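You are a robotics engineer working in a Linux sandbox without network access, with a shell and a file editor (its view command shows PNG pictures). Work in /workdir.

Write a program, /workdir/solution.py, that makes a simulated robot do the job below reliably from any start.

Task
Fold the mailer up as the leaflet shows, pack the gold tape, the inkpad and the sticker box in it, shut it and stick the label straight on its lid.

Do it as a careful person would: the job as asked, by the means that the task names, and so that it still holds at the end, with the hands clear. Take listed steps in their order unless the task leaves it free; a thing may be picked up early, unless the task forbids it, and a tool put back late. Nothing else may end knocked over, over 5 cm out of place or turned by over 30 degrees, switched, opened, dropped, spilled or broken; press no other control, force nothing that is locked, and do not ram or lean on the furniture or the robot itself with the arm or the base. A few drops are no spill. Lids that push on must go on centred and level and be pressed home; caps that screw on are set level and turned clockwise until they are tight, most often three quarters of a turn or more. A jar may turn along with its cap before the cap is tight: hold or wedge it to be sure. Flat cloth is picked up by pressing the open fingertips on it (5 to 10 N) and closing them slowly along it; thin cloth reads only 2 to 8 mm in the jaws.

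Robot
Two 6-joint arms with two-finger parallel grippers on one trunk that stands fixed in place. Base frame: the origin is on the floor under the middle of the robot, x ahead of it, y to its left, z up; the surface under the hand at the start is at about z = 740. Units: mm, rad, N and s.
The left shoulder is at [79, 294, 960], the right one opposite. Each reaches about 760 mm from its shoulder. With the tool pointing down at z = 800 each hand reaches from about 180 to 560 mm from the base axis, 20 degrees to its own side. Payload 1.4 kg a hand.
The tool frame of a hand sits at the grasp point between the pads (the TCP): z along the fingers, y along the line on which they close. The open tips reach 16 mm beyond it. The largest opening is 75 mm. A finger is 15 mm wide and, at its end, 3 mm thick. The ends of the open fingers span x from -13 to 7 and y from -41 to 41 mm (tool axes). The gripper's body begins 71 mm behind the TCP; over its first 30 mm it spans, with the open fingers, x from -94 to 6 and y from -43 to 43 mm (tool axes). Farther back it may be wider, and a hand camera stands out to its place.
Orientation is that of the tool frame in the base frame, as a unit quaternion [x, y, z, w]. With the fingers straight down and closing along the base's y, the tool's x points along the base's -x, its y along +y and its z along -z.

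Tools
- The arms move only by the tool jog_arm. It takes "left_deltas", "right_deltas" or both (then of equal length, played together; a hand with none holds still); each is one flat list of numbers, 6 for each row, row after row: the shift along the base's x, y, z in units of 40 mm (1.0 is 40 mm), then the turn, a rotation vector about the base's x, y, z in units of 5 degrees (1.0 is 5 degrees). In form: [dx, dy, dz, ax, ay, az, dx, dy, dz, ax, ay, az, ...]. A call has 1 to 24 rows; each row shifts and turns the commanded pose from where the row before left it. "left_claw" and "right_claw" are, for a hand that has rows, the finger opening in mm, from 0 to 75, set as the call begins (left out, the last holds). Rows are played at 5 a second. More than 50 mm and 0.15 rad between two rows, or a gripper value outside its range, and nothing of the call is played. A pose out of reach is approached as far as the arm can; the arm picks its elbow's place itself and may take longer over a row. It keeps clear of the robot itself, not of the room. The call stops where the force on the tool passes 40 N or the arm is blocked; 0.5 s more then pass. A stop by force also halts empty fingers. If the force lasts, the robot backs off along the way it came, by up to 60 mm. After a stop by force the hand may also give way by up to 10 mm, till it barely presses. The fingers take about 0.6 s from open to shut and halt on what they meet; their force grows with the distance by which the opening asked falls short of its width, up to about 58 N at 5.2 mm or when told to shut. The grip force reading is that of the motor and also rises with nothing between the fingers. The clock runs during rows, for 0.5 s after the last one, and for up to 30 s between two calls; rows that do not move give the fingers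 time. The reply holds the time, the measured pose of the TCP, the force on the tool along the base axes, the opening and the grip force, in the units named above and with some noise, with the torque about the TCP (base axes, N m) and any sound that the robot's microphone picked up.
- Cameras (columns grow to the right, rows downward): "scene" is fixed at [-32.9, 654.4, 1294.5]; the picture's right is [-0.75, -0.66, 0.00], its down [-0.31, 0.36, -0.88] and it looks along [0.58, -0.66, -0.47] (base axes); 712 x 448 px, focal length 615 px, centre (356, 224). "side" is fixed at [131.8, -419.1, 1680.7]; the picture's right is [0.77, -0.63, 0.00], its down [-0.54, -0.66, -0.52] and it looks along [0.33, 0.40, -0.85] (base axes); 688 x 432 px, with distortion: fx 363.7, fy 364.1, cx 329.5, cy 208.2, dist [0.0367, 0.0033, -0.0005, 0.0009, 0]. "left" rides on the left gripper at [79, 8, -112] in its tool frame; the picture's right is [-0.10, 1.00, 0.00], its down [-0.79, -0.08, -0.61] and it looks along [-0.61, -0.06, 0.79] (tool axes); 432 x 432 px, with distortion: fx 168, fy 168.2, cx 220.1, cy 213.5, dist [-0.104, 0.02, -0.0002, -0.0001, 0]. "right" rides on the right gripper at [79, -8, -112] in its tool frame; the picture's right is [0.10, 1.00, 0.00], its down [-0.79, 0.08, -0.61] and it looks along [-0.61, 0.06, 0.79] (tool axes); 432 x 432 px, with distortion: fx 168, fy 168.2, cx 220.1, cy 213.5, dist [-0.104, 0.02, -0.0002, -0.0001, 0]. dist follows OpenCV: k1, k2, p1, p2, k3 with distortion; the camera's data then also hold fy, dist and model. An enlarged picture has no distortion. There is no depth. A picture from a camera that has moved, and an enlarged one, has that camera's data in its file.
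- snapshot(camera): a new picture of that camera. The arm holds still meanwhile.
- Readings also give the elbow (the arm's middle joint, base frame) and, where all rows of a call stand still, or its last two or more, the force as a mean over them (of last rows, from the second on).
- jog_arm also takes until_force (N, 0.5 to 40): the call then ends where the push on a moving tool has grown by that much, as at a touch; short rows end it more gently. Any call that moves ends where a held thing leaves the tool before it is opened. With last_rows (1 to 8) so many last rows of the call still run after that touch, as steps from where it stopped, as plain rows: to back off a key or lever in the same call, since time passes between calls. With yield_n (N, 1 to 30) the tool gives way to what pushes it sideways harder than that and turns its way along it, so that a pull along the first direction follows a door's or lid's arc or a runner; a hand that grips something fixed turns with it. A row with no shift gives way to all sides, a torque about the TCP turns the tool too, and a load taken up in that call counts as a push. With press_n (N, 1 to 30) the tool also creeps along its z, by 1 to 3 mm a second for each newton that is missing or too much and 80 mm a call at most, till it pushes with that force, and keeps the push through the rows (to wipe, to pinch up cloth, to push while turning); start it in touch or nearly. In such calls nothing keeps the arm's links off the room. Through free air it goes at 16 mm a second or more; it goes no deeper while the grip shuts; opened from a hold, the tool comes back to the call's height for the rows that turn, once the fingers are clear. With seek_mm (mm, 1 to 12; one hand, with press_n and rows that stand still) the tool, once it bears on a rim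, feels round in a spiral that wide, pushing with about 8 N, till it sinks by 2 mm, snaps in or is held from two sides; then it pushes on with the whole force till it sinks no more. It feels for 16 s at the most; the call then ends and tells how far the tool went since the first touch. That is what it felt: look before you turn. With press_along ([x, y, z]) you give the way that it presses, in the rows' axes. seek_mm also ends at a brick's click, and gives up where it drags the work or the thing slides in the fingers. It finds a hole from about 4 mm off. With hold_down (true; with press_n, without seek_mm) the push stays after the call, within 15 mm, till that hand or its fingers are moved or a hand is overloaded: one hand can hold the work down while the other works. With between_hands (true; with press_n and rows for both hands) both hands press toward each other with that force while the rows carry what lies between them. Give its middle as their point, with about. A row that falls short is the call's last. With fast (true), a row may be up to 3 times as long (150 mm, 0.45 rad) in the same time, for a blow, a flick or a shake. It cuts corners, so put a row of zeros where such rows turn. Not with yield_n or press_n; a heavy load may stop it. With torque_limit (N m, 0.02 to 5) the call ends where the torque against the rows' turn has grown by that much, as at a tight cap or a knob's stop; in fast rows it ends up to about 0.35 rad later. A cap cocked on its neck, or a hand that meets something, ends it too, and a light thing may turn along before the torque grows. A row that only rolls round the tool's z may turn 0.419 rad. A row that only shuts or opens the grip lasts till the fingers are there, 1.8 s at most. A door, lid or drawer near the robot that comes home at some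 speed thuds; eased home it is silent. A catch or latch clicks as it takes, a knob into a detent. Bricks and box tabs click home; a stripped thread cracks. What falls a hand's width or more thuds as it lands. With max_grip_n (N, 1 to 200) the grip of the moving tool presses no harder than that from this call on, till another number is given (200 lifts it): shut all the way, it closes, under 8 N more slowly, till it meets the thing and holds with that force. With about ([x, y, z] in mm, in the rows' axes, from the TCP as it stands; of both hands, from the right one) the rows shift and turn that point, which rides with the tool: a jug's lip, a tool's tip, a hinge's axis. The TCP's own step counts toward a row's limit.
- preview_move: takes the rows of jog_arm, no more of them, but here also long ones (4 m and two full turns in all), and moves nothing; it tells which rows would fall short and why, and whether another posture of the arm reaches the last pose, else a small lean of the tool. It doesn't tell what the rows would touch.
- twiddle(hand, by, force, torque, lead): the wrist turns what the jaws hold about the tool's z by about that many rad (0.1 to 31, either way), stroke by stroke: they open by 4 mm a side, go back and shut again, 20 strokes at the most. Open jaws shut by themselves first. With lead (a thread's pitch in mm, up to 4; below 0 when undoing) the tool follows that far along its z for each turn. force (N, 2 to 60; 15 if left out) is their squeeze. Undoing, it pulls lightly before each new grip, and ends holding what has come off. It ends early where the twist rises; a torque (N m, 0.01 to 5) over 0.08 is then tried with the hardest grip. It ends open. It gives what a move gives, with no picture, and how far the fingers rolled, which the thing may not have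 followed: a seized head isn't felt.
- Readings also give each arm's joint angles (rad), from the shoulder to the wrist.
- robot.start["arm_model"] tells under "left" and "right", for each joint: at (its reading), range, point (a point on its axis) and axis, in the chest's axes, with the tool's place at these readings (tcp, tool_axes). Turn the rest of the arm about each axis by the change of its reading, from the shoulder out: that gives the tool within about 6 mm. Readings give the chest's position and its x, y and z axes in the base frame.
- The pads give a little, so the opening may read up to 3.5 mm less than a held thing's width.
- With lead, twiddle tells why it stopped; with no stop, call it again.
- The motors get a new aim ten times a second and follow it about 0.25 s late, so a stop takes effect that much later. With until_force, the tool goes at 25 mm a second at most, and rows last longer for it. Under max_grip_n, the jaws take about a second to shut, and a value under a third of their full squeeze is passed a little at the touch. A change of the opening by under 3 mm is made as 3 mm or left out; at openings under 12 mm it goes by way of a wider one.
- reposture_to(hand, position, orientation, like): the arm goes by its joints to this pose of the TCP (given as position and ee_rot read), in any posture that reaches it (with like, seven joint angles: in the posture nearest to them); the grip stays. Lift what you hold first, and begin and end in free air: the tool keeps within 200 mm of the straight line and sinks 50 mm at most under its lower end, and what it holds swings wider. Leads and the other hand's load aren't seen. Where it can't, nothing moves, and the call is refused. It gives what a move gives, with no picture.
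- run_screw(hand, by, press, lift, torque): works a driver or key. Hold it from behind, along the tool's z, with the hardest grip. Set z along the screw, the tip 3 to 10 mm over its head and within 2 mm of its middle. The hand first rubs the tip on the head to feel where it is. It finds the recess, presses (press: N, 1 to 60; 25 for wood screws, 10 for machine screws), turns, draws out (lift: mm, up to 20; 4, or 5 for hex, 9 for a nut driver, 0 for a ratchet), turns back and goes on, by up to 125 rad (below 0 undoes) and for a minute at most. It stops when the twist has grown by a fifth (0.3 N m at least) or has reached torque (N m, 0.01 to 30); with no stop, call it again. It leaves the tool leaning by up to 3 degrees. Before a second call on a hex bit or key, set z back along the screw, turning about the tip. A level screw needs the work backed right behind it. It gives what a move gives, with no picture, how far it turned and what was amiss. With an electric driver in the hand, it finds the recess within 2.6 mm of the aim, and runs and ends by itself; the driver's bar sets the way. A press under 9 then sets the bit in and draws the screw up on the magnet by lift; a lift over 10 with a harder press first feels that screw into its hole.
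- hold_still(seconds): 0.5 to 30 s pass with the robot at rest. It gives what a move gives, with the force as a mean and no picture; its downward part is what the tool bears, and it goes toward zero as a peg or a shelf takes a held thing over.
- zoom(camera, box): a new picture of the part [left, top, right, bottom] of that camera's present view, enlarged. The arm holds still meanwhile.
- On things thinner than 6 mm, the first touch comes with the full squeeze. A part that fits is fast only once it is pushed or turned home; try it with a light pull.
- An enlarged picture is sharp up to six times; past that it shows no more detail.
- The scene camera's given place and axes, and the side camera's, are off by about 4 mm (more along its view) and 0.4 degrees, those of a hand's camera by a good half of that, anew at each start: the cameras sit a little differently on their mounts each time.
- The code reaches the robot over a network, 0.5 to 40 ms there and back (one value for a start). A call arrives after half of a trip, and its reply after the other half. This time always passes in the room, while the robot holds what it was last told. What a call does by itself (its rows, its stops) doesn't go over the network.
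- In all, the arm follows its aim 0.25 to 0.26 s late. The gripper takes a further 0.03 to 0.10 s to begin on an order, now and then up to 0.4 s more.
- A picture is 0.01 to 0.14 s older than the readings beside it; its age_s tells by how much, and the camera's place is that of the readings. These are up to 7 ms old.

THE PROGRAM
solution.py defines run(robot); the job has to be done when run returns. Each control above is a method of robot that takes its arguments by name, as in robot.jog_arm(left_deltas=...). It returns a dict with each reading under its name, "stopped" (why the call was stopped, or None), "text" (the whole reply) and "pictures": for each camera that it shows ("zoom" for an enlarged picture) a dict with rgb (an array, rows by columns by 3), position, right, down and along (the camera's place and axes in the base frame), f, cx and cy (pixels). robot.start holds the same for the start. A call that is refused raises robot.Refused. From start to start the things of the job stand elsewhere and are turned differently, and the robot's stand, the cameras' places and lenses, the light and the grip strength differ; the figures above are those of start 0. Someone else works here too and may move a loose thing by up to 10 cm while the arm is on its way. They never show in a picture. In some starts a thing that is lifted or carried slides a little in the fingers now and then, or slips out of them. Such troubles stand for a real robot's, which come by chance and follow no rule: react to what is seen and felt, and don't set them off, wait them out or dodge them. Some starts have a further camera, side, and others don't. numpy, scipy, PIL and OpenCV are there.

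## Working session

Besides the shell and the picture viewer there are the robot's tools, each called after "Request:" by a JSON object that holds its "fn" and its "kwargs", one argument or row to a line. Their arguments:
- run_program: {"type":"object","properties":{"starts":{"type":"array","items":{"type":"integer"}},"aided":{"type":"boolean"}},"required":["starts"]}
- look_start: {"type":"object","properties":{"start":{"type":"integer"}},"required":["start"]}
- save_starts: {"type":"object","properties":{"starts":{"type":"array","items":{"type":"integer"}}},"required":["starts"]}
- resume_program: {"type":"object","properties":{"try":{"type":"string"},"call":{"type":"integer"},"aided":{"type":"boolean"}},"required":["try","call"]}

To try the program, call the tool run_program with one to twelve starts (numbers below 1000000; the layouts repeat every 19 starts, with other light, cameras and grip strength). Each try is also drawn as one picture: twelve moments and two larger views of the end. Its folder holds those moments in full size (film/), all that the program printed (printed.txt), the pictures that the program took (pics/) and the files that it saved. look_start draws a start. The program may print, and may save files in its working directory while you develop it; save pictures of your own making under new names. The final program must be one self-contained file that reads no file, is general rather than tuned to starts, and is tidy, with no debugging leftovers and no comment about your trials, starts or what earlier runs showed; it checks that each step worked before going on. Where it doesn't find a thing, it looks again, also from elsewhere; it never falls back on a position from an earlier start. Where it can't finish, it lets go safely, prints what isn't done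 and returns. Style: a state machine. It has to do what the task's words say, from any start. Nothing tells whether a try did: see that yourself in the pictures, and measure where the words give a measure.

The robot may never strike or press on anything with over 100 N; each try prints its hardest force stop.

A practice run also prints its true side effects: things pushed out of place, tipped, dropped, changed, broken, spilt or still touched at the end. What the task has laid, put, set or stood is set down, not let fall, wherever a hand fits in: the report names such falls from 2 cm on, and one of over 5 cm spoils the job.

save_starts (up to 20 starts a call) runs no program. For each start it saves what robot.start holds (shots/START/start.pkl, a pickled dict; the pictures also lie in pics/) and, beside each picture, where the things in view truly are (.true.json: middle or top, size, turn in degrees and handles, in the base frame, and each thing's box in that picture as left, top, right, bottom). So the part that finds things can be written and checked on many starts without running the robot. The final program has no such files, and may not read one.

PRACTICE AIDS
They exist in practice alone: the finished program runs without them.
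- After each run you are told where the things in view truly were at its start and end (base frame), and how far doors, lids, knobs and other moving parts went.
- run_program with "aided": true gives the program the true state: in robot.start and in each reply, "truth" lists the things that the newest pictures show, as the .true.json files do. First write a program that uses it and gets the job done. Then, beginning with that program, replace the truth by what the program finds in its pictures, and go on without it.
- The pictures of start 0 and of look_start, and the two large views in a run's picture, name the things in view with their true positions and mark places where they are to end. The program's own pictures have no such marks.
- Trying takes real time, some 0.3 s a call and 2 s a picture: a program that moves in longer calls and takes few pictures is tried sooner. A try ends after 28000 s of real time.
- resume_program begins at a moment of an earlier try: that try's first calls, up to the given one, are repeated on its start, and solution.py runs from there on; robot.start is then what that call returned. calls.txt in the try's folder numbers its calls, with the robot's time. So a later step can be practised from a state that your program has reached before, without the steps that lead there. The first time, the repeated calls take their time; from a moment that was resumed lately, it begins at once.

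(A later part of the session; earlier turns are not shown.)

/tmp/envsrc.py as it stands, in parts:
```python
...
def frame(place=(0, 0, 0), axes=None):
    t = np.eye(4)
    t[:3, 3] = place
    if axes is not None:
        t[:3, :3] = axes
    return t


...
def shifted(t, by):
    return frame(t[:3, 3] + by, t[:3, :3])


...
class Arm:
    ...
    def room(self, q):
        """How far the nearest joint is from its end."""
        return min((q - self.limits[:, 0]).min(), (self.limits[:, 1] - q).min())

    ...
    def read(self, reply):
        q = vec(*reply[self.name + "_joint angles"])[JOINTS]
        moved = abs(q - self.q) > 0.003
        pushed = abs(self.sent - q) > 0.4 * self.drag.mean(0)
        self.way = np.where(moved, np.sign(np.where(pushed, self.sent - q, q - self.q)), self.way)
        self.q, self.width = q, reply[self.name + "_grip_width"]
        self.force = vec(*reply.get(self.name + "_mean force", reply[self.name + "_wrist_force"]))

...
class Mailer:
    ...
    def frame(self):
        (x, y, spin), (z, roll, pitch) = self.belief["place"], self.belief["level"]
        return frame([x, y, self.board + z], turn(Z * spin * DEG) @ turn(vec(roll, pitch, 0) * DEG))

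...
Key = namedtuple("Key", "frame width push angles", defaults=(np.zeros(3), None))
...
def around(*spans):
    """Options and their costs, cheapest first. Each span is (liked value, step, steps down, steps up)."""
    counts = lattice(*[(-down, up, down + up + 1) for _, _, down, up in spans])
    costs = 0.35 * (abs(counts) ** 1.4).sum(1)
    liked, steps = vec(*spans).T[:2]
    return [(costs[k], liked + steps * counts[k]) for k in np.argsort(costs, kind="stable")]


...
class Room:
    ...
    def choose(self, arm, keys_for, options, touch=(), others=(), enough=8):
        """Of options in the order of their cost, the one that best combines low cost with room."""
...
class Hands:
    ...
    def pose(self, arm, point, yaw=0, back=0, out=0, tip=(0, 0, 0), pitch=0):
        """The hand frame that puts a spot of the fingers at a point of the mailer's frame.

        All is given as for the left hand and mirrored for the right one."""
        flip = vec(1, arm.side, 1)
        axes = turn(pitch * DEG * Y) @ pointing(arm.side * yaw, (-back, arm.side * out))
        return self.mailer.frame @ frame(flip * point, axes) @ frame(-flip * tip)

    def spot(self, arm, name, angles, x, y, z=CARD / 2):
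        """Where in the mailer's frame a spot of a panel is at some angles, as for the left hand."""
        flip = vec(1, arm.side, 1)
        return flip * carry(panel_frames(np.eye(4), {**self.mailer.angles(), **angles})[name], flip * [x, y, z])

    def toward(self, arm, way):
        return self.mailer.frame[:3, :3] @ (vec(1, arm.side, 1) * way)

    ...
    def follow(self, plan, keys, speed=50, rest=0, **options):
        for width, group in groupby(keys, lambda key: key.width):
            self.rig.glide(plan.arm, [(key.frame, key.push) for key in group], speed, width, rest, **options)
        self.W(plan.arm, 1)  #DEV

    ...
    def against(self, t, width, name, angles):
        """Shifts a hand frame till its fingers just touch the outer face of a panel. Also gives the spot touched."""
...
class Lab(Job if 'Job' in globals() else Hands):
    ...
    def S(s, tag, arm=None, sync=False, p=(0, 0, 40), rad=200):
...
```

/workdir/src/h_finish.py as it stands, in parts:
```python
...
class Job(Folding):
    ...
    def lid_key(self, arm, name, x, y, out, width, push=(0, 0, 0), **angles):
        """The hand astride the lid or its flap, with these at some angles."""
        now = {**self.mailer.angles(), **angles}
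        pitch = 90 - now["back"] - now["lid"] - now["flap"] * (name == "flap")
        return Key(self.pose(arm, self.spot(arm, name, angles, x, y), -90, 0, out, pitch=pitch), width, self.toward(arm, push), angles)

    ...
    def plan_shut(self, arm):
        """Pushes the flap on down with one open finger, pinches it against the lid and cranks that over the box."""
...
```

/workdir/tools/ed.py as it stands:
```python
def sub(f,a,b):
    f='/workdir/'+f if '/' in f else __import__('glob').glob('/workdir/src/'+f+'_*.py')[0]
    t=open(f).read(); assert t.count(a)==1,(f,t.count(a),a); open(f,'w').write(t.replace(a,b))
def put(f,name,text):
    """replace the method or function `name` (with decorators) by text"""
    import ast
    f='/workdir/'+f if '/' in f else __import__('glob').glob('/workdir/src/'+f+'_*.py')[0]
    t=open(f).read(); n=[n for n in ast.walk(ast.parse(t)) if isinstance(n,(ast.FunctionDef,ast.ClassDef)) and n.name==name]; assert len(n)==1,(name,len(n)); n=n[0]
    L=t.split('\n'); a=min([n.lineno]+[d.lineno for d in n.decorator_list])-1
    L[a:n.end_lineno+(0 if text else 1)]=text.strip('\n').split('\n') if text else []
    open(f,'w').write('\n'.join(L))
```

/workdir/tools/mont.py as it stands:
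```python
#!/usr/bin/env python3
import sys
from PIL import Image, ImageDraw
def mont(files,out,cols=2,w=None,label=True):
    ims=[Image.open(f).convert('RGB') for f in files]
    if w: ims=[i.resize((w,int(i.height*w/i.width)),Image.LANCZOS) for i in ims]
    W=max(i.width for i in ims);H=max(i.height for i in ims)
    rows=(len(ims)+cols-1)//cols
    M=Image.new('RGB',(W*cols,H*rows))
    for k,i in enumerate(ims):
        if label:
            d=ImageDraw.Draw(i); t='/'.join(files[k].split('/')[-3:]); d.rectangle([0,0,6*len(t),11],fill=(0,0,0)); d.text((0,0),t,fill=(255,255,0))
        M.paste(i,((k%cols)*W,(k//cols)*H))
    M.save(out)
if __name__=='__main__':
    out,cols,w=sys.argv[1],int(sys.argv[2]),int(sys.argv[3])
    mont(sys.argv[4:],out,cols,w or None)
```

```bash
cd /workdir; cat src/g_job.py
```

```text
# ---------------------------------------------------------------- the job

HOLD = 12                       # N with which the mailer is held down by its front wall


def strip_of(arm):
    return [arm.name + " " + part for part in ("outer", "top", "inner")]


def ears_of(arm):
    return [arm.name + " " + part for part in ("front ear", "back ear")]


class Folding(Hands):
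    """The steps that make a box of the blank."""

    def front_key(self, arm, y, out, angle, tilt=0, push=(0, 0, 0), width=CARD):
        """The hand astride the front wall, with the wall and the floor at some angles."""
        angles = {"front": angle, "floor": tilt}
        t = self.pose(arm, self.spot(arm, "front", angles, -83, y), -90, 0, out, pitch=angle + tilt - 90)
        return Key(t, width, self.toward(arm, push), angles)

    def plan_hoist(self, arm, tilt):
        """Takes the front wall's raised edge and lifts the floor upright by it."""
        def keys_for(y, out, angle):
            aside = max(0, 51 * np.sin((angle - tilt) * DEG) - 31) * arm.side
            t = self.front_key(arm, y, out, angle - tilt, tilt).frame
            keys = [Key(t @ frame([0, -aside, 10 - back]), 75, angles={"floor": tilt}) for back in (40, 0)]
            for share in np.linspace(0, 1, 7):
                up = 3 + share * 79
                push = 4 * (share > 0) * vec(np.sin(up * DEG), 0, np.cos(up * DEG))
                keys.append(self.front_key(arm, y, out, angle + share * (95 - angle) - up, up, push, 0))
            return keys

        return self.room.choose(arm, keys_for, around((45, 12, 1, 2), (25, 6, 2, 2), (62, 5, 1, 3)), ("front",))

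    def raise_front(self, arm):
        flick = arm, "floor", (-102.3, 50), (-1, 0), 45, 1.6
        works = [self.plan_flick(*flick), self.plan_hoist(arm, 12)]
        self.hold(works, 70, 20, around((103, 4, 1, 2), (15, 15, 2, 3), (-90, 10, 2, 2), (31, 6, 2, 2)))
        self.reach(works[0])
        self.look(arm, scene=False)
        self.flick(*flick)
        self.mailer.expect("floor", 13, 6)
        self.look(arm, scene=False)

    def raise_front2(self, arm):
        plan = self.plan_hoist(arm, self.mailer.angle("floor"))
        self.reach(plan)
        self.follow(plan, plan.keys[1:2], 60)
        self.follow(plan, plan.keys[2:3], 15, 2)
        self.follow(plan, plan.keys[3:], 70, 1)
        self.robot.hold_still(seconds=5)
        self.follow(plan, [key._replace(push=0 * Z) for key in plan.keys[-2:4:-1]], 90)
        other = self.rig.other(arm)
        self.stand_by(other)
        keys = [self.front_key(arm, 45, 25, a, t, (-1 * (t <= 0), 0, -3 * (t <= 0)), 0) for a, t in ((45, 34), (66, 14), (85, 0), (100, -1), (112, -1))]
        self.follow(plan, keys, 70, 1)
        self.mailer.expect("floor", 0, 1)
        self.mailer.expect("back", 48, 8)
        self.mailer.expect("front", 106, 4)
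        self.belief.loosen("lid", 3)
        self.look(other, arm, slid=10)
        self.mark('gripped')  #DEV

    def release_front(self, arm, angle):
        """Eases the front wall back to where it rests and lets it go."""
        self.rig.move(arm, self.front_key(arm, 45, 25, angle).frame, speed=60, push=np.zeros(3))
        self.rig.grip(arm, 40)
        self.rig.move(arm, arm.goal() @ frame(-55 * Z))
        self.mailer.expect("front", angle - 5, 8)

    def plan_back(self, arm, cranks=4):
        """Sweeps the lid upright by its wing, grips that and cranks the back wall over."""
        start = self.mailer.angle("back")

        def keys_for(out, x, most):
            def key(angle, width, push=(0, 0, 0), away=0):
                cock = max(0, 92 - angle)
                point = self.spot(arm, "back", {"back": angle}, x, 100)
                t = self.pose(arm, point, -90, 0, out, pitch=90 - angle - cock)
                aside = (196 - x) * np.sin(cock * DEG) - width / 2 + away if width else 0
                return Key(t @ frame(arm.side * aside * Y), width, self.toward(arm, push), {"back": min(angle, LIMIT)})

            keys = [key(start, 75, away=10)] + [key(a, 75) for a in np.linspace(start, 92, 4)] + [key(92, 0)]
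            keys.insert(0, keys[0]._replace(frame=shifted(keys[0].frame, self.toward(arm, (0, 45, 15)))))
            return keys + [key(a, 0, (-1, 0, -4)) for a in np.linspace(105, most, cranks)]

        return self.room.choose(arm, keys_for, around((30, 5, 1, 4), (172, 10, 2, 0), (143, 7, 3, 0)), ("lid", "flap", arm.name + " wing"), enough=4)

    def set_front(self, arm):
        def plan_push():
            return self.plan_bend(arm, "front", (-83, 30), 230, [(-45, 15, 33)])

        plan = plan_push()
        self.reach(plan)
        self.hold([plan], 26, 22, around((24, 4, 1, 1), (15, 12, 2, 3), (-90, 15, 1, 3), (37, 6, 2, 1)))
        self.look(arm, scene=False)
        plan = plan_push()
        self.reach(plan)
        self.bend(plan, "front", 150, 12)
        self.rig.move(arm, arm.goal() @ frame(-40 * Z))
        self.look(arm, slid=3)
        self.mark('front')  #DEV

    def set_back(self, arm):
        plan, other = self.plan_back(arm), self.rig.other(arm)
        self.reach(plan)
        self.hold([Plan(arm, plan.keys[:7], plan.shapes[:7], 0)], 30, 20,
                  around((-5, 5, 1, 1), (35, 12, 2, 3), (-90, 15, 1, 1), (31, 6, 2, 1)))
        self.follow(plan, plan.keys[1:6], 70, 1)
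        self.follow(plan, plan.keys[6:7], 45, 2)
        self.let_go(other)
        self.mailer.expect("back", 92, 4)
        self.stand_by(other)
        self.follow(plan, plan.keys[7:], 70, 1)
        self.S('cranked')  #DEV
        self.robot.hold_still(seconds=8)
        self.follow(plan, [key._replace(push=0.5 * key.push) for key in plan.keys[-2:6:-1]], 50)
        self.rig.grip(arm, 75, 6)
        self.rig.move(arm, arm.goal() @ frame(-70 * Z))
        self.mailer.expect("back", 82, 8)
        self.belief.loosen("lid", 5)
        self.look(other, arm, slid=10)
        self.mark('back')  #DEV

    def place_for(self, plan_works, yaw=0):
        """A place of the mailer that suits some pieces of work, and the space that they take up there."""
        place = self.room.best_place(plan_works, around((405, 25, 4, 3), (20, 30, 4, 6), (yaw, 12, 1, 1)))
        with self.mailer.supposing({"place": place}):
            return place, sum((work.shapes for work in plan_works()), [])

    def take_along(self, arm, keys_for, options, touch, place, others):
        """Grips the card, slides it to a place and holds it down there, clear of some other shapes."""
        now = self.mailer.frame
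        options = [(cost, option) for cost, option in options if self.room.spare(arm, keys_for(*option)[:2], touch)[0] > 1]
        with self.mailer.supposing({"place": place}):
            plan = self.room.choose(arm, keys_for, options, touch, others, enough=5)
            keys = [key._replace(frame=now @ inverse(self.mailer.frame) @ key.frame) for key in plan.keys[:3]]
        self.reach(plan._replace(keys=keys))
        self.follow(plan, keys[1:2], 60)
        self.follow(plan, keys[2:], 60, 3)
        if arm.width < 1:
            raise Trouble("the card is not in the jaws")
        self.follow(plan, plan.keys[2:3], 50)
        self.follow(plan, [plan.keys[3]._replace(push=-2 * Z)], 15)
        self.rig.press(arm, plan.keys[3].push)
        self.belief.reset("place", place, [2, 2, 1])
        return plan

    def grip_front(self, arm, place, others=()):
        angle, held = self.mailer.angle("front"), 91 if self.latched else 84

        def keys_for(y, out):
            key = self.front_key(arm, y, out, angle, width=36)
            return [key._replace(frame=key.frame @ frame(-45 * Z)), key, key._replace(width=0),
                    self.front_key(arm, y, out, held, 0, (0, 0, -HOLD), 0),
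                    self.front_key(arm, y, out, held - 8, 8 if self.latched else 11, (0, 0, 1), 0)]

        plan = self.take_along(arm, keys_for, around((50, 8, 2, 2), (25, 5, 3, 4)), ("front",), place, others)
        self.mailer.expect("front", min(held, 90), 2)
        return plan

    def ungrip(self, arm, width=36, away=55):
        if arm.push.any():
            self.rig.press(arm, np.zeros(3), rows=2)
        self.rig.grip(arm, width)
        self.rig.move(arm, arm.goal() @ frame(-away * Z))

    def plan_ear(self, arm, which):
        name = "%s %s ear" % (arm.name, which)
        if which == "front":
            return self.plan_bend(arm, name, (-75, 119), 55, [(-5, 3, 31), (52, 5, 32), (58, 4, 31)])
        return self.plan_bend(arm, name, (74, 120), 55, [(21, 3, 36), (50, 12, 35), (72, 17, 34), (60, 30, 39)])

    def fold_ear(self, arm, which):
        plan = self.plan_ear(arm, which)
        self.reach(plan)
        self.bend(plan, "%s %s ear" % (arm.name, which), 140, 5)
        self.rig.move(arm, arm.goal() @ frame(-45 * Z))

    def side_key(self, arm, x, back, y, z, width, out=0, push=(0, 0, 0), angles=(90, 90, 90)):
        """The hand at a side wall, its jaws closing across that."""
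        t = self.pose(arm, vec(x, y, z), 0, 0, out) @ frame(axes=turn(-back * DEG * Y))
        return Key(t, width, self.toward(arm, push), dict(zip(strip_of(arm), angles)))

    def plan_sweep(self, arm):
        """Gets under a side strip and sweeps it up and over the ears."""
        strip = strip_of(arm)

        def keys_for(x, first, back):
            keys = [self.side_key(arm, x, first, y, z, 0, 44, angles=(a, 0, 0)) for y, z, a in ((214, 16, 0), (208, 4, 0), (186, 4, 6))]
            for a, b, out, width in ((15, 0, 44, 0), (30, 0, 41, 0), (50, 0, 34, 0), (70, 0, 25, 0), (90, 0, 17, 0),
                                     (91, 22, 14, 28), (91, 46, 14, 56), (91, 70, 17, 56), (91, 92, 20, 56)):
                angles = dict(zip(strip, (a, b, 0)))
                _, y, z = self.spot(arm, strip[2], angles, x, 176, 0)
                way = min(a + 1.3 * b, 175) * DEG
                key = self.side_key(arm, x, np.interp(a, (15, 90), (first, back)), y, z, width, out,
                                    (2.3 if b else 1.3) * vec(0, -np.sin(way), np.cos(way)), (a, b, 0))
                keys.append(key._replace(frame=self.against(key.frame, 0, strip[2], angles)[0] @ frame(arm.side * width / 2 * Y)))
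            return keys + [self.side_key(arm, x, back, 74, 44, 40, 19, (0, -0.5, -2.5), (90, 80, 20)),
                           self.side_key(arm, x, back, 82, 40, 22, 12, (0, 0, -4), (90, 80, 45))]

        return self.room.choose(arm, keys_for, around((-14, 6, 2, 1), (12, 7, 1, 2), (24, 4, 2, 3)), ("board", *strip, *ears_of(arm)), enough=5)

    def plan_latch(self, arm):
        """Pushes the inner wall down with the open fingers, pinches it home and rocks its tab into the slot."""
        def keys_for(x, back):
            keys = [self.side_key(arm, x, back, *rest) for rest in (
                (82, 41, 22, 12, (0, 0, -4), (90, 88, 35)), (83, 30, 22, 5, (0, 0, -4), (90, 90, 55)),
                (80, 12, 30, 0, (0, 0, -1), (90, 90, 62)), (87.6, 13, 0))]
            corner = carry(self.mailer.frame, [0, arm.side * 90, 52])
            return keys + [keys[-1]._replace(frame=about(corner, self.toward(arm, X) * arm.side * rock * DEG) @ keys[-1].frame,
                                             push=-10 * Z) for rock in (0, 10, 21)]

        return self.room.choose(arm, keys_for, around((-14, 6, 2, 1), (24, 4, 2, 3)),
                                ("board", "floor", *strip_of(arm), *ears_of(arm)), enough=3)

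    def seat(self, arm):
        """Presses on top of a side wall, so that its tab goes all the way in."""
        def keys_for(x, out, back):
            return [Key(self.pose(arm, vec(x, 87, z), -90, back, out), 24, -push * Z) for z, push in ((68, 0), (55, 1), (52, 16))]

        plan = self.room.choose(arm, keys_for, around((-8, 6, 2, 1), (0, 5, 1, 2), (0, 4, 0, 2)), (*strip_of(arm), *ears_of(arm)),
                                self.room.other(arm), enough=5)
        self.reach(plan)
        self.rig.settle(arm, within=1.5, tries=2)
        self.follow(plan, plan.keys[1:2], 25)
        self.follow(plan, plan.keys[2:], 4, 5)
        self.S('seated', arm)  #DEV
        self.let_go(arm)

    def fold_ears(self, arm):
        def plan_works():
            works = [self.plan_ear(arm, "back"), self.plan_ear(arm, "front")]
            with self.mailer.supposing(dict.fromkeys(ears_of(arm), 88)):
                return works + [self.plan_sweep(arm)]

        other = self.rig.other(arm)
        self.holder = self.grip_front(other, *self.place_for(plan_works))
        self.reach(self.plan_ear(arm, "back"))
        self.look(arm, other, slid=4)
        self.fold_ear(arm, "back")
        self.fold_ear(arm, "front")
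        self.belief.loosen("back", 8)
        self.look(arm, other, slid=5)
        views = [self.close_up(arm.name, carry(self.mailer.frame, [0, arm.side * 95, 35]), 75)]
        self.before(views)  #DEV
        for name in ears_of(arm):
            angle, merit = self.mailer.gauge(views, name, 0, 120)
            self.mailer.expect(name, angle, 3)
            log(name, angle, '%.2f' % merit, (100 * self.mailer.merits[::3]).round())  #DEV
        self.mark(arm.name + '_ears')  #DEV

    def roll(self, arm):
        other, holder = self.rig.other(arm), self.holder
        plan = self.plan_sweep(arm)
        self.reach(plan)
        self.follow(holder, holder.keys[4:], 30, 1)
        self.follow(plan, plan.keys[1:3], 30)
        self.S('under', arm)  #DEV
        self.follow(holder, [holder.keys[3]._replace(push=0 * Z)], 30)
        self.rig.press(other, -HOLD * Z)
        self.mailer.expect(arm.name + " outer", 5, 3)
        self.look(other, slid=4)
        plan = self.plan_sweep(arm)
        self.follow(plan, plan.keys[3:8], 50)
        self.follow(plan, plan.keys[8:12], 35, 1)
        self.S('astride', arm)  #DEV
        self.follow(plan, plan.keys[12:13], 20, 1)
        self.S('D', arm)  #DEV
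        self.follow(plan, plan.keys[13:], 20, 12)
        self.S('E', arm)  #DEV
        for name, angle, spread in zip(strip_of(arm), (89, 92 if self.latched else 70, 40), (3, 8, 14)):
            self.mailer.expect(name, angle, spread)
        for name in ears_of(arm):
            self.mailer.expect(name, 90, 0.5)
        self.ungrip(other)
        self.look(other, slid=6)
        upright = self.mailer.angle("back") > 86
        if upright:
            self.stand_by(other)
        else:
            prop = self.plan_back(other, 0)
            self.reach(prop)
            self.follow(prop, prop.keys[1:6], 70)
            self.follow(prop, prop.keys[6:7], 45, 2)
            self.mailer.expect("back", 90, 3)
            self.belief.loosen("lid", 2)
            self.look(arm, slid=4)
        self.upright = upright
        self.mark(arm.name + '_swept')  #DEV

    def latch(self, arm):
        other, upright = self.rig.other(arm), self.upright
        plan, clicks = self.plan_latch(arm), self.rig.clicks
        self.follow(plan, plan.keys[:2], 20, 8)
        self.S('forked', arm)  #DEV
        if gap(arm.hand(), arm.goal())[0] > 14:
            raise Trouble("the inner wall does not go down")
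        self.follow(plan, plan.keys[2:3], 30)
        self.follow(plan, plan.keys[3:4], 20, 3)
        self.S('pinched', arm)  #DEV
        self.follow(plan, plan.keys[4:], 35, 2, max_grip_n=22)
        self.S('rocked', arm)  #DEV
        self.rig.press(arm, np.zeros(3), rest=1)
        self.rig.grip(arm, 50, max_grip_n=200)
        self.rig.move(arm, arm.goal() @ frame(-10 * Z), shifted(plan.keys[3].frame @ frame(-55 * Z), 10 * Z), speed=70)
        for name, angle in zip((*strip_of(arm), "front", "back"), (89.5, 88, 92, 88, 88)):
            self.mailer.expect(name, angle, 1.5)
        self.look(arm, slid=5)
        self.seat(arm)
        if not upright:
            self.ungrip(other, 60, 60)
        self.stand_by(arm)
        self.look(arm, other, slid=10)
        if self.rig.clicks == clicks:
            raise Trouble("the tab has not clicked")
        self.latched.append(arm.name)
        self.mark(arm.name + '_rolled')  #DEV
```

```bash
cd /workdir; cat src/h_finish.py; cat exp/e1.py exp/e2.py; cat tools/build.py tools/last.sh tools/pics.sh; ls runs/078_start3 runs/078_start3/pics
```

```text
# ---------------------------------------------------------------- packing, shutting and labelling

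GOODS = {"gold tape": 40, "inkpad": 34, "sticker box": 44}      # their widths
GOODS_HEIGHT = 16


class Job(Folding):
    """The steps that fill the box, shut it and label it."""

    @staticmethod
    def round_thing(foot, yaw, lean):
        """The hand frame with level jaws round a low thing that stands at a point."""
        t = frame(foot, turn(yaw * DEG * Z) @ pointing(0, (-lean, 0)))
        return shifted(t @ frame(-6 * X), 3 * Z) @ frame((9 - lean / 12) * vec(np.cos(lean * DEG), 0, -np.sin(lean * DEG)))

    def plan_pick(self, arm, name):
        """Gives a plan to grip one of the goods, and how far the hand leans in it."""
        thing = self.room.blocks[name]
        foot = carry(thing.frame, -GOODS_HEIGHT / 2 * Z)
        ahead = np.arctan2(*(foot - arm.points[0])[1::-1]) / DEG
        square = name != "gold tape"

        def keys_for(yaw, lean, width):
            t = self.round_thing(foot, yaw, lean)
            return [Key(shifted(t, 28 * Z), width), Key(t, width), Key(shifted(t, 68 * Z), GOODS[name])]

        yaws = ahead + wrapped(heading(thing.frame) / DEG - ahead, 10) + np.arange(-90, 61, 10)
        askew = abs(wrapped(yaws - heading(thing.frame) / DEG, 90)) * square
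        options = [(off / 7 + abs(yaw - ahead + 20) / 60 + abs(lean - 18) / 12 + (28 - spare) / 6, (yaw, lean, GOODS[name] + spare))
                   for yaw, off in zip(yaws, askew) if off < 35 for lean in (0, 10, 18, 24, 30, 35, 39, 43) for spare in (28, 18)]
        plan = self.room.choose(arm, keys_for, sorted(options), (name, "board"), self.room.other(arm), 5)
        return plan, np.arccos(-plan.keys[0].frame[2, 2]) / DEG

    def plan_lay(self, arm, name, lean):
        """Lowers one of the goods into its slot. The hand may lean a little less than when it took hold."""
        def keys_for(x, y, yaw, tip):
            foot = carry(self.mailer.frame, [x, y, CARD - 1 + GOODS[name] / 2 * np.sin(tip * DEG)])
            t = self.round_thing(foot, yaw + heading(self.mailer.frame) / DEG, lean - tip)
            return [Key(shifted(t, up * Z), GOODS[name] + 8) for up in (66, 30, 0)]

        options = around((-3, 3, 1, 1), (self.slots[name], 4, 2, 1), (-90, 8, 1, 1), (np.clip(lean - 30, 0, 8), 4, 0, 2))
        return self.room.choose(arm, keys_for, options, ("floor", "board", *GOODS), enough=3)

    def share_out(self, arm):
        """Lines the goods up across the box and turns that end on to the arm, whose wrist then passes the lid."""
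        leans = {name: self.plan_pick(arm, name)[1] for name in GOODS}
        order = sorted(GOODS, key=leans.get, reverse=True)
        edges = np.cumsum([-74] + [GOODS[name] + 8 for name in order])
        self.slots = dict(zip(order, (edges[1:] + edges[:-1]) / 2))
        other = self.rig.other(arm)
        self.grip_front(other, self.place_for(lambda: [self.plan_lay(arm, *entry) for entry in leans.items()], 40)[0])
        self.ungrip(other)
        self.stand_by(other)
        self.look(other, slid=5)

    def pack(self, arm, name):
        self.reach(self.plan_pick(arm, name)[0])
        self.locate(name, arm)
        plan, lean = self.plan_pick(arm, name)
        self.reach(plan)
        self.rig.settle(arm, within=2, tries=2)
        self.follow(plan, plan.keys[1:2], 40, 1)
        self.rig.grip(arm, 0, 7, max_grip_n=14)
        self.rig.move(arm, plan.keys[2].frame, speed=80)
        thing = self.room.blocks.pop(name)
        arm.cargo = [(inverse(plan.keys[1].frame) @ thing.frame, *thing.solid())]
        log(name, 'lean %.0f' % lean, 'width', arm.width)  #DEV
        self.room.travel(arm, self.plan_lay(arm, name, lean).keys[0].frame, speed=150)
        self.look(arm, slid=3)
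        plan = self.plan_lay(arm, name, lean)
        self.rig.move(arm, plan.keys[0].frame, speed=40)
        self.rig.settle(arm, within=1.5, tries=2)
        self.rig.move(arm, plan.keys[-1].frame, speed=45, rest=1)
        self.W(arm, 1)  #DEV
        thing.frame = arm.hand() @ arm.cargo.pop()[0]
        self.room.blocks[name] = thing
        self.rig.grip(arm, min(arm.width + 10, 75), max_grip_n=200)
        self.rig.move(arm, plan.keys[0].frame, speed=60)
        self.locate(name, arm)
        log('laid', carry(inverse(self.mailer.frame), self.room.blocks[name].frame[:3, 3]), self.slots[name])  #DEV

    def lid_key(self, arm, name, x, y, out, width, push=(0, 0, 0), **angles):
        """The hand astride the lid or its flap, with these at some angles."""
        now = {**self.mailer.angles(), **angles}
        pitch = 90 - now["back"] - now["lid"] - now["flap"] * (name == "flap")
        return Key(self.pose(arm, self.spot(arm, name, angles, x, y), -90, 0, out, pitch=pitch), width, self.toward(arm, push), angles)

    def plan_wing(self, arm):
        """Twists a wing square in the jaws, as a push would bend the lid instead, then pushes it on with one finger."""
        name, start = arm.name + " wing", self.mailer.angle(arm.name + " wing")

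        def keys_for(out, x, twisted):
            def swung(angle):
                frames = panel_frames(self.mailer.frame, {**self.mailer.angles(), name: angle})
                return frames[name] @ inverse(frames["lid"]) @ self.lid_key(arm, "lid", x, 111, out, 0).frame

            def key(angle, width=0, away=0):
                return Key(swung(angle) @ frame(-away * Z), width, angles={name: angle})

            def push(angle, force):
                corner = carry(swung(angle), [-6.5, arm.side * CARD / 2, 0])
                t = frame(corner, swung(twisted)[:3, :3]) @ frame([6.5, -arm.side * 15, 0])
                way = 0.7 * (angle - 90) * DEG
                return Key(t, 30, self.toward(arm, force * vec(np.sin(way), -np.cos(way), 0)), {name: angle})

            return [key(start, 30, 40), key(start, 30), *map(key, np.linspace(start, twisted, 5)),
                    *(push(angle, 3.4) for angle in np.linspace(twisted + 5, 146, 5)), push(110, 2), key(twisted, 30), key(twisted, 30, 40)]

        return self.room.choose(arm, keys_for, around((50, 5, 1, 2), (154, 6, 1, 1), (82, 8, 1, 0)), (name,), enough=4)

    def fold_wing(self, arm):
        name, other = arm.name + " wing", self.rig.other(arm)
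        self.grip_front(other, *self.place_for(lambda: [self.plan_wing(arm)]))
        self.reach(self.plan_wing(arm))
        self.look(arm, other, slid=4)
        plan = self.plan_wing(arm)
        self.reach(plan)
        self.rig.settle(arm, within=1.5, tries=2)
        self.follow(plan, plan.keys[1:3], 50, 2)
        self.follow(plan, plan.keys[3:7], 70)
        self.S('twisted', arm)  #DEV
        self.drive(plan, plan.keys[7:12], 8)
        self.robot.hold_still(seconds=8)
        self.S('held', arm)  #DEV
        self.follow(plan, plan.keys[12:], 70)
        self.ungrip(other)
        self.stand_by(other)
        self.belief.loosen("lid", 4)
        self.mailer.expect(name, 80, 20)
        self.look(arm, other, slid=5)
        views = [self.close_up(hand.name, carry(self.mailer.frame, [30, arm.side * 80, 105]), 70) for hand in (arm, other)]
        self.before(views)  #DEV
        angle, merit = self.mailer.gauge(views, name, 0, 120)
        log(angle, merit)  #DEV
        self.mailer.expect(name, angle, 3)
        self.mark(arm.name + '_wing')  #DEV

    def plan_twist(self, arm):
        """Takes the flap by its edge and turns it over, while pressing the box on the board."""
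        def keys_for(y, out, most):
            def key(angle, width, push=(0, 0, 0)):
                return self.lid_key(arm, "flap", 224, y, out, width, push, flap=angle)

            first = key(self.mailer.angle("flap"), 36)
            return [first._replace(frame=first.frame @ frame(-40 * Z)), first, first._replace(width=0),
                    *(key(angle, 0, (2.2, 0, -4)) for angle in np.linspace(first.angles["flap"] + 8, most, 5))]

        return self.room.choose(arm, keys_for, around((40, 8, 1, 1), (36, 6, 3, 2), (85, 5, 3, 0)), ("flap",), enough=4)

    def twist_flap(self, arm):
        plan = self.plan_twist(arm)
        self.reach(plan)
        self.follow(plan, plan.keys[1:3], 60, 3)
        self.follow(plan, plan.keys[3:], 70, 1)
        self.mailer.expect("flap", plan.keys[-1].angles["flap"] - 4, 5)
        self.belief.loosen("lid", 4)
        self.look(arm, self.rig.other(arm), slid=5)
        self.mark('twist')  #DEV

    def plan_shut(self, arm):
        """Pushes the flap on down with one open finger, pinches it against the lid and cranks that over the box."""
        start, lid = self.mailer.angle("flap"), self.mailer.angle("lid")

        def keys_for(y, out, most):
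            keys = []
            for angle in np.linspace(start, 115, 4):
                t = self.pose(arm, self.spot(arm, "flap", {"flap": angle}, 234, y, 0), -90, 0, out, pitch=-lid)
                t = self.against(t, 0, "flap", {"flap": angle})[0] @ frame(arm.side * 28 * Y)
                keys.append(Key(t, 56, self.toward(arm, (1.2, 0, -5)) * (angle > start), {"flap": angle}))
            keys.insert(0, keys[0]._replace(frame=shifted(keys[0].frame, 15 * Z)))
            for width, depth, angle in ((44, 17, 120), (32, 21, 128), (22, 26, 143), (13, 28, 160), (0, 28, 170)):
                key = self.lid_key(arm, "lid", 202 - depth, y, out, width, (0, 0, -5), flap=angle)
                keys.append(key._replace(frame=key.frame @ frame(-arm.side * min(width / 2, 28 - width / 2) * Y)))
            return keys + [self.lid_key(arm, "lid", 175, y, out, 0, (0, 0, -4), flap=170, lid=angle) for angle in np.linspace(lid + 5, most, 5)]

        return self.room.choose(arm, keys_for, around((25, 8, 2, 2), (35, 5, 2, 3), (72, 3, 1, 0)), ("flap", "lid"), enough=4)

    def plan_press(self, arm, angle, others):
        """Takes over the lid with the closed fingertips and presses it down."""
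        def keys_for(y, yaw, out):
            def key(lid, push, above=0):
                t = self.pose(arm, self.spot(arm, "lid", {"lid": lid}, 180, y, 0), yaw, 5, out)
                return Key(shifted(self.against(t, 0, "lid", {"lid": lid})[0], above * Z), 0, -push * Z, {"lid": lid})

            return [key(angle, 0, 18), key(angle, 0), key(angle + 4, 3), key(90, 5)]

        return self.room.choose(arm, keys_for, around((45, 8, 2, 3), (-45, 20, 2, 2), (25, 5, 2, 3)), ("lid", "flap"), others, 6)

    def shut(self, arm):
        other, plan = self.rig.other(arm), self.plan_shut(arm)
        self.reach(plan)
        self.follow(plan, [plan.keys[1], plan.keys[1]._replace(push=-4 * Z)], 30, 1)
        self.rig.press(other, np.zeros(3), rows=2)
        self.rig.grip(other, 20)
        self.rig.move(other, other.goal() @ frame(-50 * Z))
        self.S('handed', arm)  #DEV
        self.follow(plan, plan.keys[2:4], 30, 1)
        self.S('95', arm)  #DEV
        self.follow(plan, plan.keys[4:5], 30, 1)
        self.S('115', arm)  #DEV
        self.follow(plan, plan.keys[5:7], 25, 1)
        self.S('135', arm)  #DEV
        self.follow(plan, plan.keys[7:10], 25, 1)
        self.S('pinched', arm)  #DEV
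        self.mailer.expect("flap", 170, 1)
        self.stand_by(other)
        self.follow(plan, plan.keys[10:], 60, 1)
        self.S('cranked')  #DEV
        angle = plan.keys[-1].angles["lid"]
        self.mailer.expect("lid", angle, 4)
        self.look(other, slid=6)
        press = self.plan_press(other, self.mailer.angle("lid"), self.room.other(other))
        self.reach(press)
        self.follow(press, press.keys[1:3], 25)
        self.S('taken over')  #DEV
        self.rig.press(arm, np.zeros(3))
        self.rig.grip(arm, arm.width + 10)
        self.rig.move(arm, arm.goal() @ frame(-70 * Z), speed=40)
        self.S('out')  #DEV
        self.follow(press, press.keys[3:], 20, 2)
        self.S('down')  #DEV
        self.rig.press(other, -12 * Z, rest=10)
        self.S('pressed')  #DEV
        self.let_go(other)
        for name in ("lid", "flap"):
            self.mailer.expect(name, 89, 3)
        self.look(arm, other, slid=6)
        self.mark('shut')  #DEV
def experiment(s, rig, L, R):
    s.raise_front(L); s.raise_front2(L); s.robot.hold_still(seconds=4); s.release_front(L, 70); s.look(L, slid=3)
    s.set_front(L); s.set_back(L)
    for a in (L, R):
        s.fold_ears(a); s.roll(a)
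def experiment(s, rig, L, R):
    s.LOUD=1; s.shut(L)
#!/usr/bin/env python3
"""build.py exp/file.py [checkpoint.pkl]  -> solution.py for an experiment"""
import sys,glob,base64,zlib
src=''.join(open(f).read() for f in sorted(glob.glob('/workdir/src/[a-z]_*.py')))+open('/workdir/src/dev.py').read()+open('/workdir/exp/common.py').read()+'\n\n'+open('/workdir/exp/prim.py').read()+'\n\n'+open(sys.argv[1]).read()
res=base64.b64encode(zlib.compress(open(sys.argv[2],'rb').read())).decode() if len(sys.argv)>2 else ''
open('/workdir/solution.py','w').write(src+f'\nRESUME = {res!r}\n')
compile(src,'solution.py','exec')
#!/bin/bash
# print the newest run's output
D=$(ls -d /workdir/runs/*/ | sort | tail -1); echo $D; grep -v '^[ .-]*$' $D/printed.txt | cut -c1-${1:-230}
#!/bin/bash
# pics.sh cols width [first] [count]: montage of the newest run's program pictures -> /tmp/m.png
D=${RUN:-$(ls -d /workdir/runs/*/ | sort | tail -1)}
/workdir/tools/mont.py /tmp/m.png $1 $2 $(ls $D/pics/*.png | grep -v /000_ | grep -E "${PAT:-.}" | tail -n +${3:-1} | head -${4:-100})
runs/078_start3:
calls.txt
ck_shut.pkl
film
film.png
pics
printed.txt
solution.py
v355.pkl
v371.pkl

runs/078_start3/pics:
382_left.json
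382_left.png
389_left.json
389_left.png
391_left.json
391_left.png
393_left.json
393_left.png
396_left.json
396_left.png
400_left.json
400_left.png
404_zoom.json
404_zoom.png
405_zoom.json
405_zoom.png
406_right.json
406_right.png
410_zoom.json
410_zoom.png
414_zoom.json
414_zoom.png
416_zoom.json
416_zoom.png
418_zoom.json
418_zoom.png
421_zoom.json
421_zoom.png
422_left.json
422_left.png
423_right.json
423_right.png
```

```bash
cd /workdir; tools/last.sh | tail -60; tools/pics.sh 4 420 3 12
```

```text
/workdir/runs/078_start3/
     l [48,25,164] miss [-2,0,-1] F [1,0,7] w 55.6
#338 handed flap=82 [407,21,755,-1,2]
     l [39,27,146] miss [-9,2,-6] F [-1,1,6] w 55.6
#340 95 flap=103 [407,21,753,-1,0]
     l [40,27,139] miss [-9,2,-6] F [-1,-2,5] w 55.6
#342 115 flap=116 [407,21,753,-1,0]
     l [35,28,122] miss [-6,3,-8] F [4,-1,4] w 42.4
#345 135 lid=-1 [398,22,758,-1,5]
     l [49,28,120] miss [-4,3,-4] F [-3,1,4] w 42.2
#349 pinched flap=122 [399,22,763,-1,11]
     l [-16,23,72] miss [-5,-2,-10] F [1,-1,4] w 42.2
#353 cranked back=92 lid=57 flap=116 [410,18,753,-3,0]
#355 saw 0.89  flap=116(170) LBE=89(95) LW=88(84) LT=85(75) LI=94(89) at [410,18,-3] err [-1.6,-0.2,0.3]
     r [-12,-44,98] miss [3,1,5] F [2,1,5] w 0.0
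#358 taken over  [410,19,754,-3,0]
#362 out flap=65 [412,18,753,-5,0]
     r [-20,-46,61] miss [6,-1,4] F [2,-2,13] w 0.0
#364 down lid=86 flap=50 [412,18,753,-5,0]
#366 pressed flap=47 [412,18,753,-5,0]
#371 saw 0.89 lid=74 flap=58 LT=85(76) LI=94(89) RT=92(100) at [410,17,-6] err [-0.6,1.4,0.1]
CHECKPOINT shut 371 t 596.2
```

View /tmp/m.png

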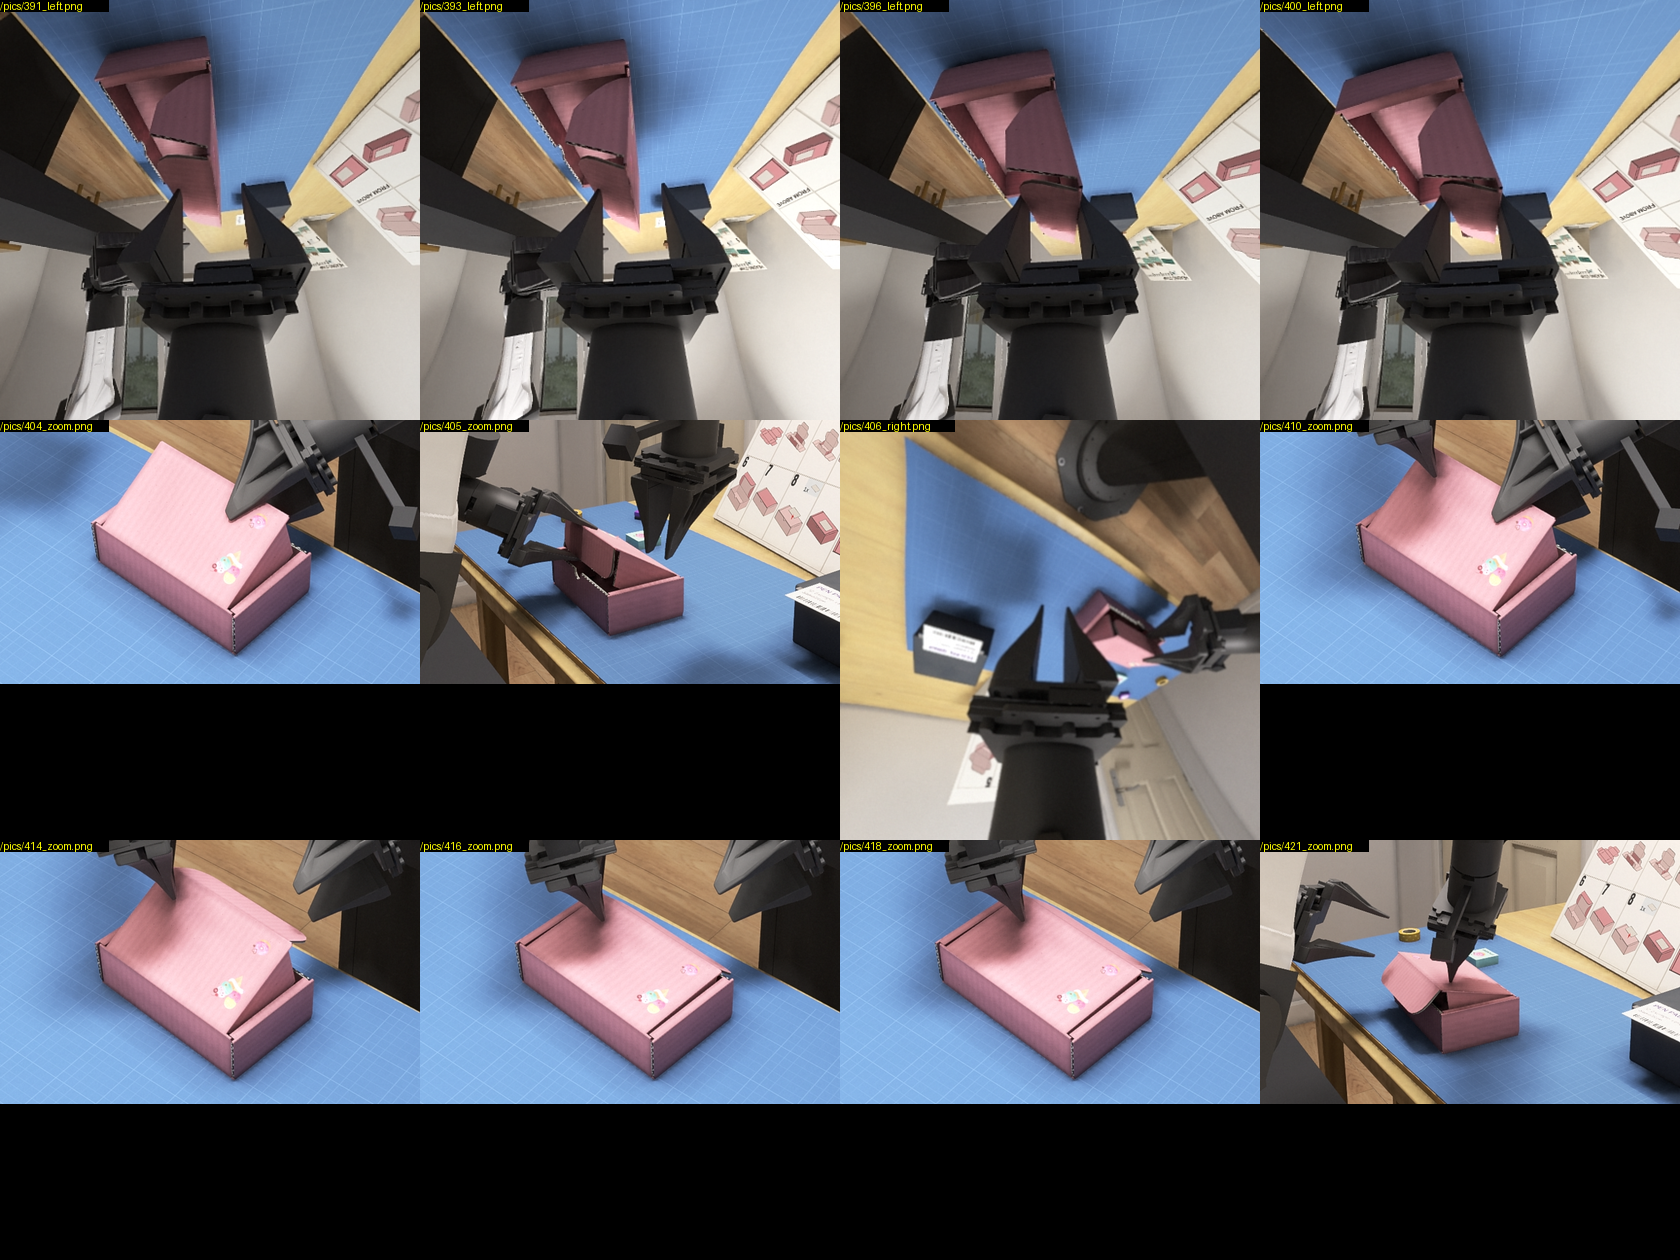

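```bash
cd /workdir; python3 - <<'E'
exec(open('/workdir/tools/ed.py').read())
put('h','plan_shut','''    def plan_shut(self, arm):
        """Pushes the flap on down with one open finger, pinches it against the lid and cranks that over the box."""
        start, lid = self.mailer.angle("flap"), self.mailer.angle("lid")

        def keys_for(y, out, most):
            keys = []
            for angle in np.linspace(start, 108, 3):
                t = self.pose(arm, self.spot(arm, "flap", {"flap": angle}, 226, y, 0), -90, 0, out, pitch=-lid)
                t = self.against(t, 0, "flap", {"flap": angle})[0] @ frame(arm.side * 17 * Y)
                keys.append(Key(t, 34, self.toward(arm, (1.5, 0, -6.5)) * (angle > start), {"flap": angle}))
            keys.insert(0, keys[0]._replace(frame=shifted(keys[0].frame, 15 * Z)))
            for width, depth, angle in ((26, 11, 118), (22, 16, 130), (15, 22, 150), (0, 26, 170)):
                key = self.lid_key(arm, "lid", 202 - depth, y, out, width, (0.5, 0, -6), flap=angle)
                keys.append(key._replace(frame=key.frame @ frame(-arm.side * max(width - 3, 3) / 2 * Y)))
            return keys + [self.lid_key(arm, "lid", 176, y, out, 0, (0, 0, -4), flap=170, lid=angle) for angle in np.linspace(lid + 5, most, 5)]

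        return self.room.choose(arm, keys_for, around((25, 8, 2, 2), (35, 5, 2, 3), (72, 3, 1, 0)), ("flap", "lid"), enough=4)
''')
sub('h','''        self.follow(plan, plan.keys[2:4], 30, 1)
        self.S('95', arm)  #DEV
        self.follow(plan, plan.keys[4:5], 30, 1)
        self.S('115', arm)  #DEV
        self.follow(plan, plan.keys[5:7], 25, 1)
        self.S('135', arm)  #DEV
        self.follow(plan, plan.keys[7:10], 25, 1)
''','''        self.follow(plan, plan.keys[2:4], 30, 1)
        self.S('108', arm)  #DEV
        self.follow(plan, plan.keys[4:5], 30, 1)
        self.S('118', arm)  #DEV
        self.follow(plan, plan.keys[5:6], 25, 1)
        self.S('130', arm)  #DEV
        self.follow(plan, plan.keys[6:8], 25, 1)
''')
sub('h','plan.keys[10:], 60, 1)\n        self.S(\'cranked\')','plan.keys[8:], 60, 1)\n        self.S(\'cranked\')')
E
tools/build.py exp/e2.py runs/077_start3/ck_twist.pkl && tools/dry.py 3 | tail -20
```

```text
plan plan_shut l [25,30,69] room 13 joints 12
plan stand_by r [-50,200,140,-25] room 33 joints 0
plan plan_press r [45,-45,25] room 15 card 3
dry done 43 s; cpu 1
```

Request:
{"fn": "resume_program", "kwargs": {
  "try": "077_start3",
  "call": 332,
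  "aided": true
}}

```text
start 3: the program ran to its end; ended at 599 s after 37 calls; force stops 0; side effects: swap box lid is still touched; picture: runs/079_start3/film.png
truly, at the start (base frame, mm): mailer middle [411.0, 23.0, 753.0], turned -89.0 degrees; gold tape middle [512.0, 368.0, 760.0], turned -58.0 degrees; mailer inside top [415.0, 23.0, 755.0], turned -89.0 degrees; inkpad middle [635.0, 299.0, 760.0], turned -61.0 degrees; sticker box middle [556.0, 181.0, 760.0], turned 89.0 degrees; label middle [520.0, -266.0, 827.0], turned -89.0 degrees; mailer right front ear middle [337.0, -88.0, 753.0], turned to -0.0 degrees (shut 90.0, open 0.0); mailer front wall middle [334.0, 21.0, 753.0], turned to 0.0 degrees (shut 90.0, open 0.0); mailer right outer wall middle [413.0, -94.0, 753.0], turned to 0.0 degrees (shut 90.0, open 0.0); mailer right wall top middle [413.0, -123.0, 753.0], turned to -0.0 degrees (shut 90.0, open 0.0); mailer right inner wall middle [414.0, -151.0, 753.0], turned to -0.0 degrees (shut 90.0, open 0.0); mailer left front ear middle [334.0, 131.0, 753.0], turned to -0.0 degrees (shut 90.0, open 0.0); mailer right back ear middle [488.0, -86.0, 753.0], turned to 0.0 degrees (shut 90.0, open 0.0); mailer back wall middle [488.0, 24.0, 753.0], turned to -0.0 degrees (shut 90.0, open 0.0); blue project board middle [484.0, 24.0, 746.0], turned -89.0 degrees; mailer left outer wall middle [409.0, 139.0, 753.0], turned to 0.0 degrees (shut 90.0, open 0.0)
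truly, at the end (base frame, mm): mailer middle [411.0, 20.0, 753.0], turned -97.0 degrees; gold tape middle [512.0, 368.0, 760.0], turned -58.0 degrees; inkpad middle [635.0, 299.0, 760.0], turned -61.0 degrees; sticker box middle [556.0, 181.0, 760.0], turned 89.0 degrees; label middle [520.0, -266.0, 827.0], turned -89.0 degrees; mailer right lid wing middle [398.0, -58.0, 799.0], turned to 90.6 degrees (shut 90.0, open 0.0); mailer right wall top middle [400.0, -67.0, 804.0], turned to 91.5 degrees (shut 90.0, open 0.0); mailer lid middle [413.0, 20.0, 816.0], turned to 74.9 degrees (shut 90.0, open 0.0); mailer tuck flap middle [365.0, 26.0, 806.0], turned to 103.3 degrees (shut 90.0, open 0.0); mailer right outer wall middle [400.0, -70.0, 779.0], turned to 89.4 degrees (shut 90.0, open 0.0); mailer front wall middle [360.0, 26.0, 779.0], turned to 89.4 degrees (shut 90.0, open 0.0); mailer left lid wing middle [417.0, 100.0, 799.0], turned to 88.3 degrees (shut 90.0, open 0.0); mailer left wall top middle [422.0, 107.0, 805.0], turned to 85.2 degrees (shut 90.0, open 0.0); mailer back wall middle [462.0, 14.0, 779.0], turned to 91.5 degrees (shut 90.0, open 0.0); mailer left inner wall middle [421.0, 103.0, 780.0], turned to 94.0 degrees (shut 90.0, open 0.0); mailer left outer wall middle [422.0, 111.0, 779.0], turned to 89.5 degrees (shut 90.0, open 0.0)
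truly, parts that move: mailer right front ear turns from 90 (shut) to 0 (open) degrees: -0 at the start, -0 to -0 on the way, -0 at the end; mailer front wall turns from 90 (shut) to 0 (open) degrees: 0 at the start, 0 to 90.6 on the way, 89.4 at the end; mailer right outer wall turns from 90 (shut) to 0 (open) degrees: 0 at the start, 0 to 89.5 on the way, 89.4 at the end; mailer right wall top turns from 90 (shut) to 0 (open) degrees: -0 at the start, -0 to 91.5 on the way, 91.5 at the end; mailer right inner wall turns from 90 (shut) to 0 (open) degrees: -0 at the start, -0 to 87.7 on the way, 87.7 at the end; mailer left front ear turns from 90 (shut) to 0 (open) degrees: -0 at the start, -0 to 89.4 on the way, 89.4 at the end; mailer right back ear turns from 90 (shut) to 0 (open) degrees: 0 at the start, 0 to 0 on the way, 0 at the end; mailer back wall turns from 90 (shut) to 0 (open) degrees: -0 at the start, -0 to 91.6 on the way, 91.5 at the end
     l [44,26,162] miss [-2,1,-1] F [-1,1,4] w 35.6
#338 handed  [407,21,756,-1,3]
     l [36,28,144] miss [-9,3,-7] F [-2,1,6] w 35.6
#340 108 flap=111 [407,21,753,-1,0]
     l [32,26,134] miss [-9,1,-6] F [-4,0,5] w 26.0
#342 118 flap=126 [407,21,753,-1,0]
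     l [35,27,126] miss [-7,2,-10] F [-1,-0,4] w 22.0
#344 130 lid=3 flap=145 [407,21,753,-1,0]
     l [41,28,118] miss [-10,3,-8] F [-4,2,5] w 6.8
#347 pinched flap=172 [403,21,754,0,1]
     l [-16,26,74] miss [-4,1,-9] F [0,-0,3] w 6.8
#351 cranked back=92 lid=67 [405,21,753,-1,0]
#353 saw 0.90  LFE=89(79) LW=88(85) LT=85(73) LI=94(89) RT=92(98) RI=88(94) at [405,21,-1] err [-1.6,-0.5,-0.3]
     r [-21,-45,84] miss [-0,-0,4] F [0,-2,7] w 0.0
#356 taken over  [405,21,753,-1,0]
#360 out lid=74 flap=104 [411,20,753,-7,0]
     r [-23,-46,53] miss [3,-1,-4] F [1,-0,7] w 0.0
#362 down lid=92 [411,20,753,-7,0]
#364 pressed  [411,20,753,-7,0]
#369 saw 0.91 lid=75 flap=103(92) LW=88(83) LT=85(73) LI=94(89) RT=92(101) at [411,20,-7] err [-0,1.8,-0.1]
CHECKPOINT shut 369 t 598.9
```

```bash
cd /workdir; tools/pics.sh 3 560 6 9
```

```text
(no output)
```

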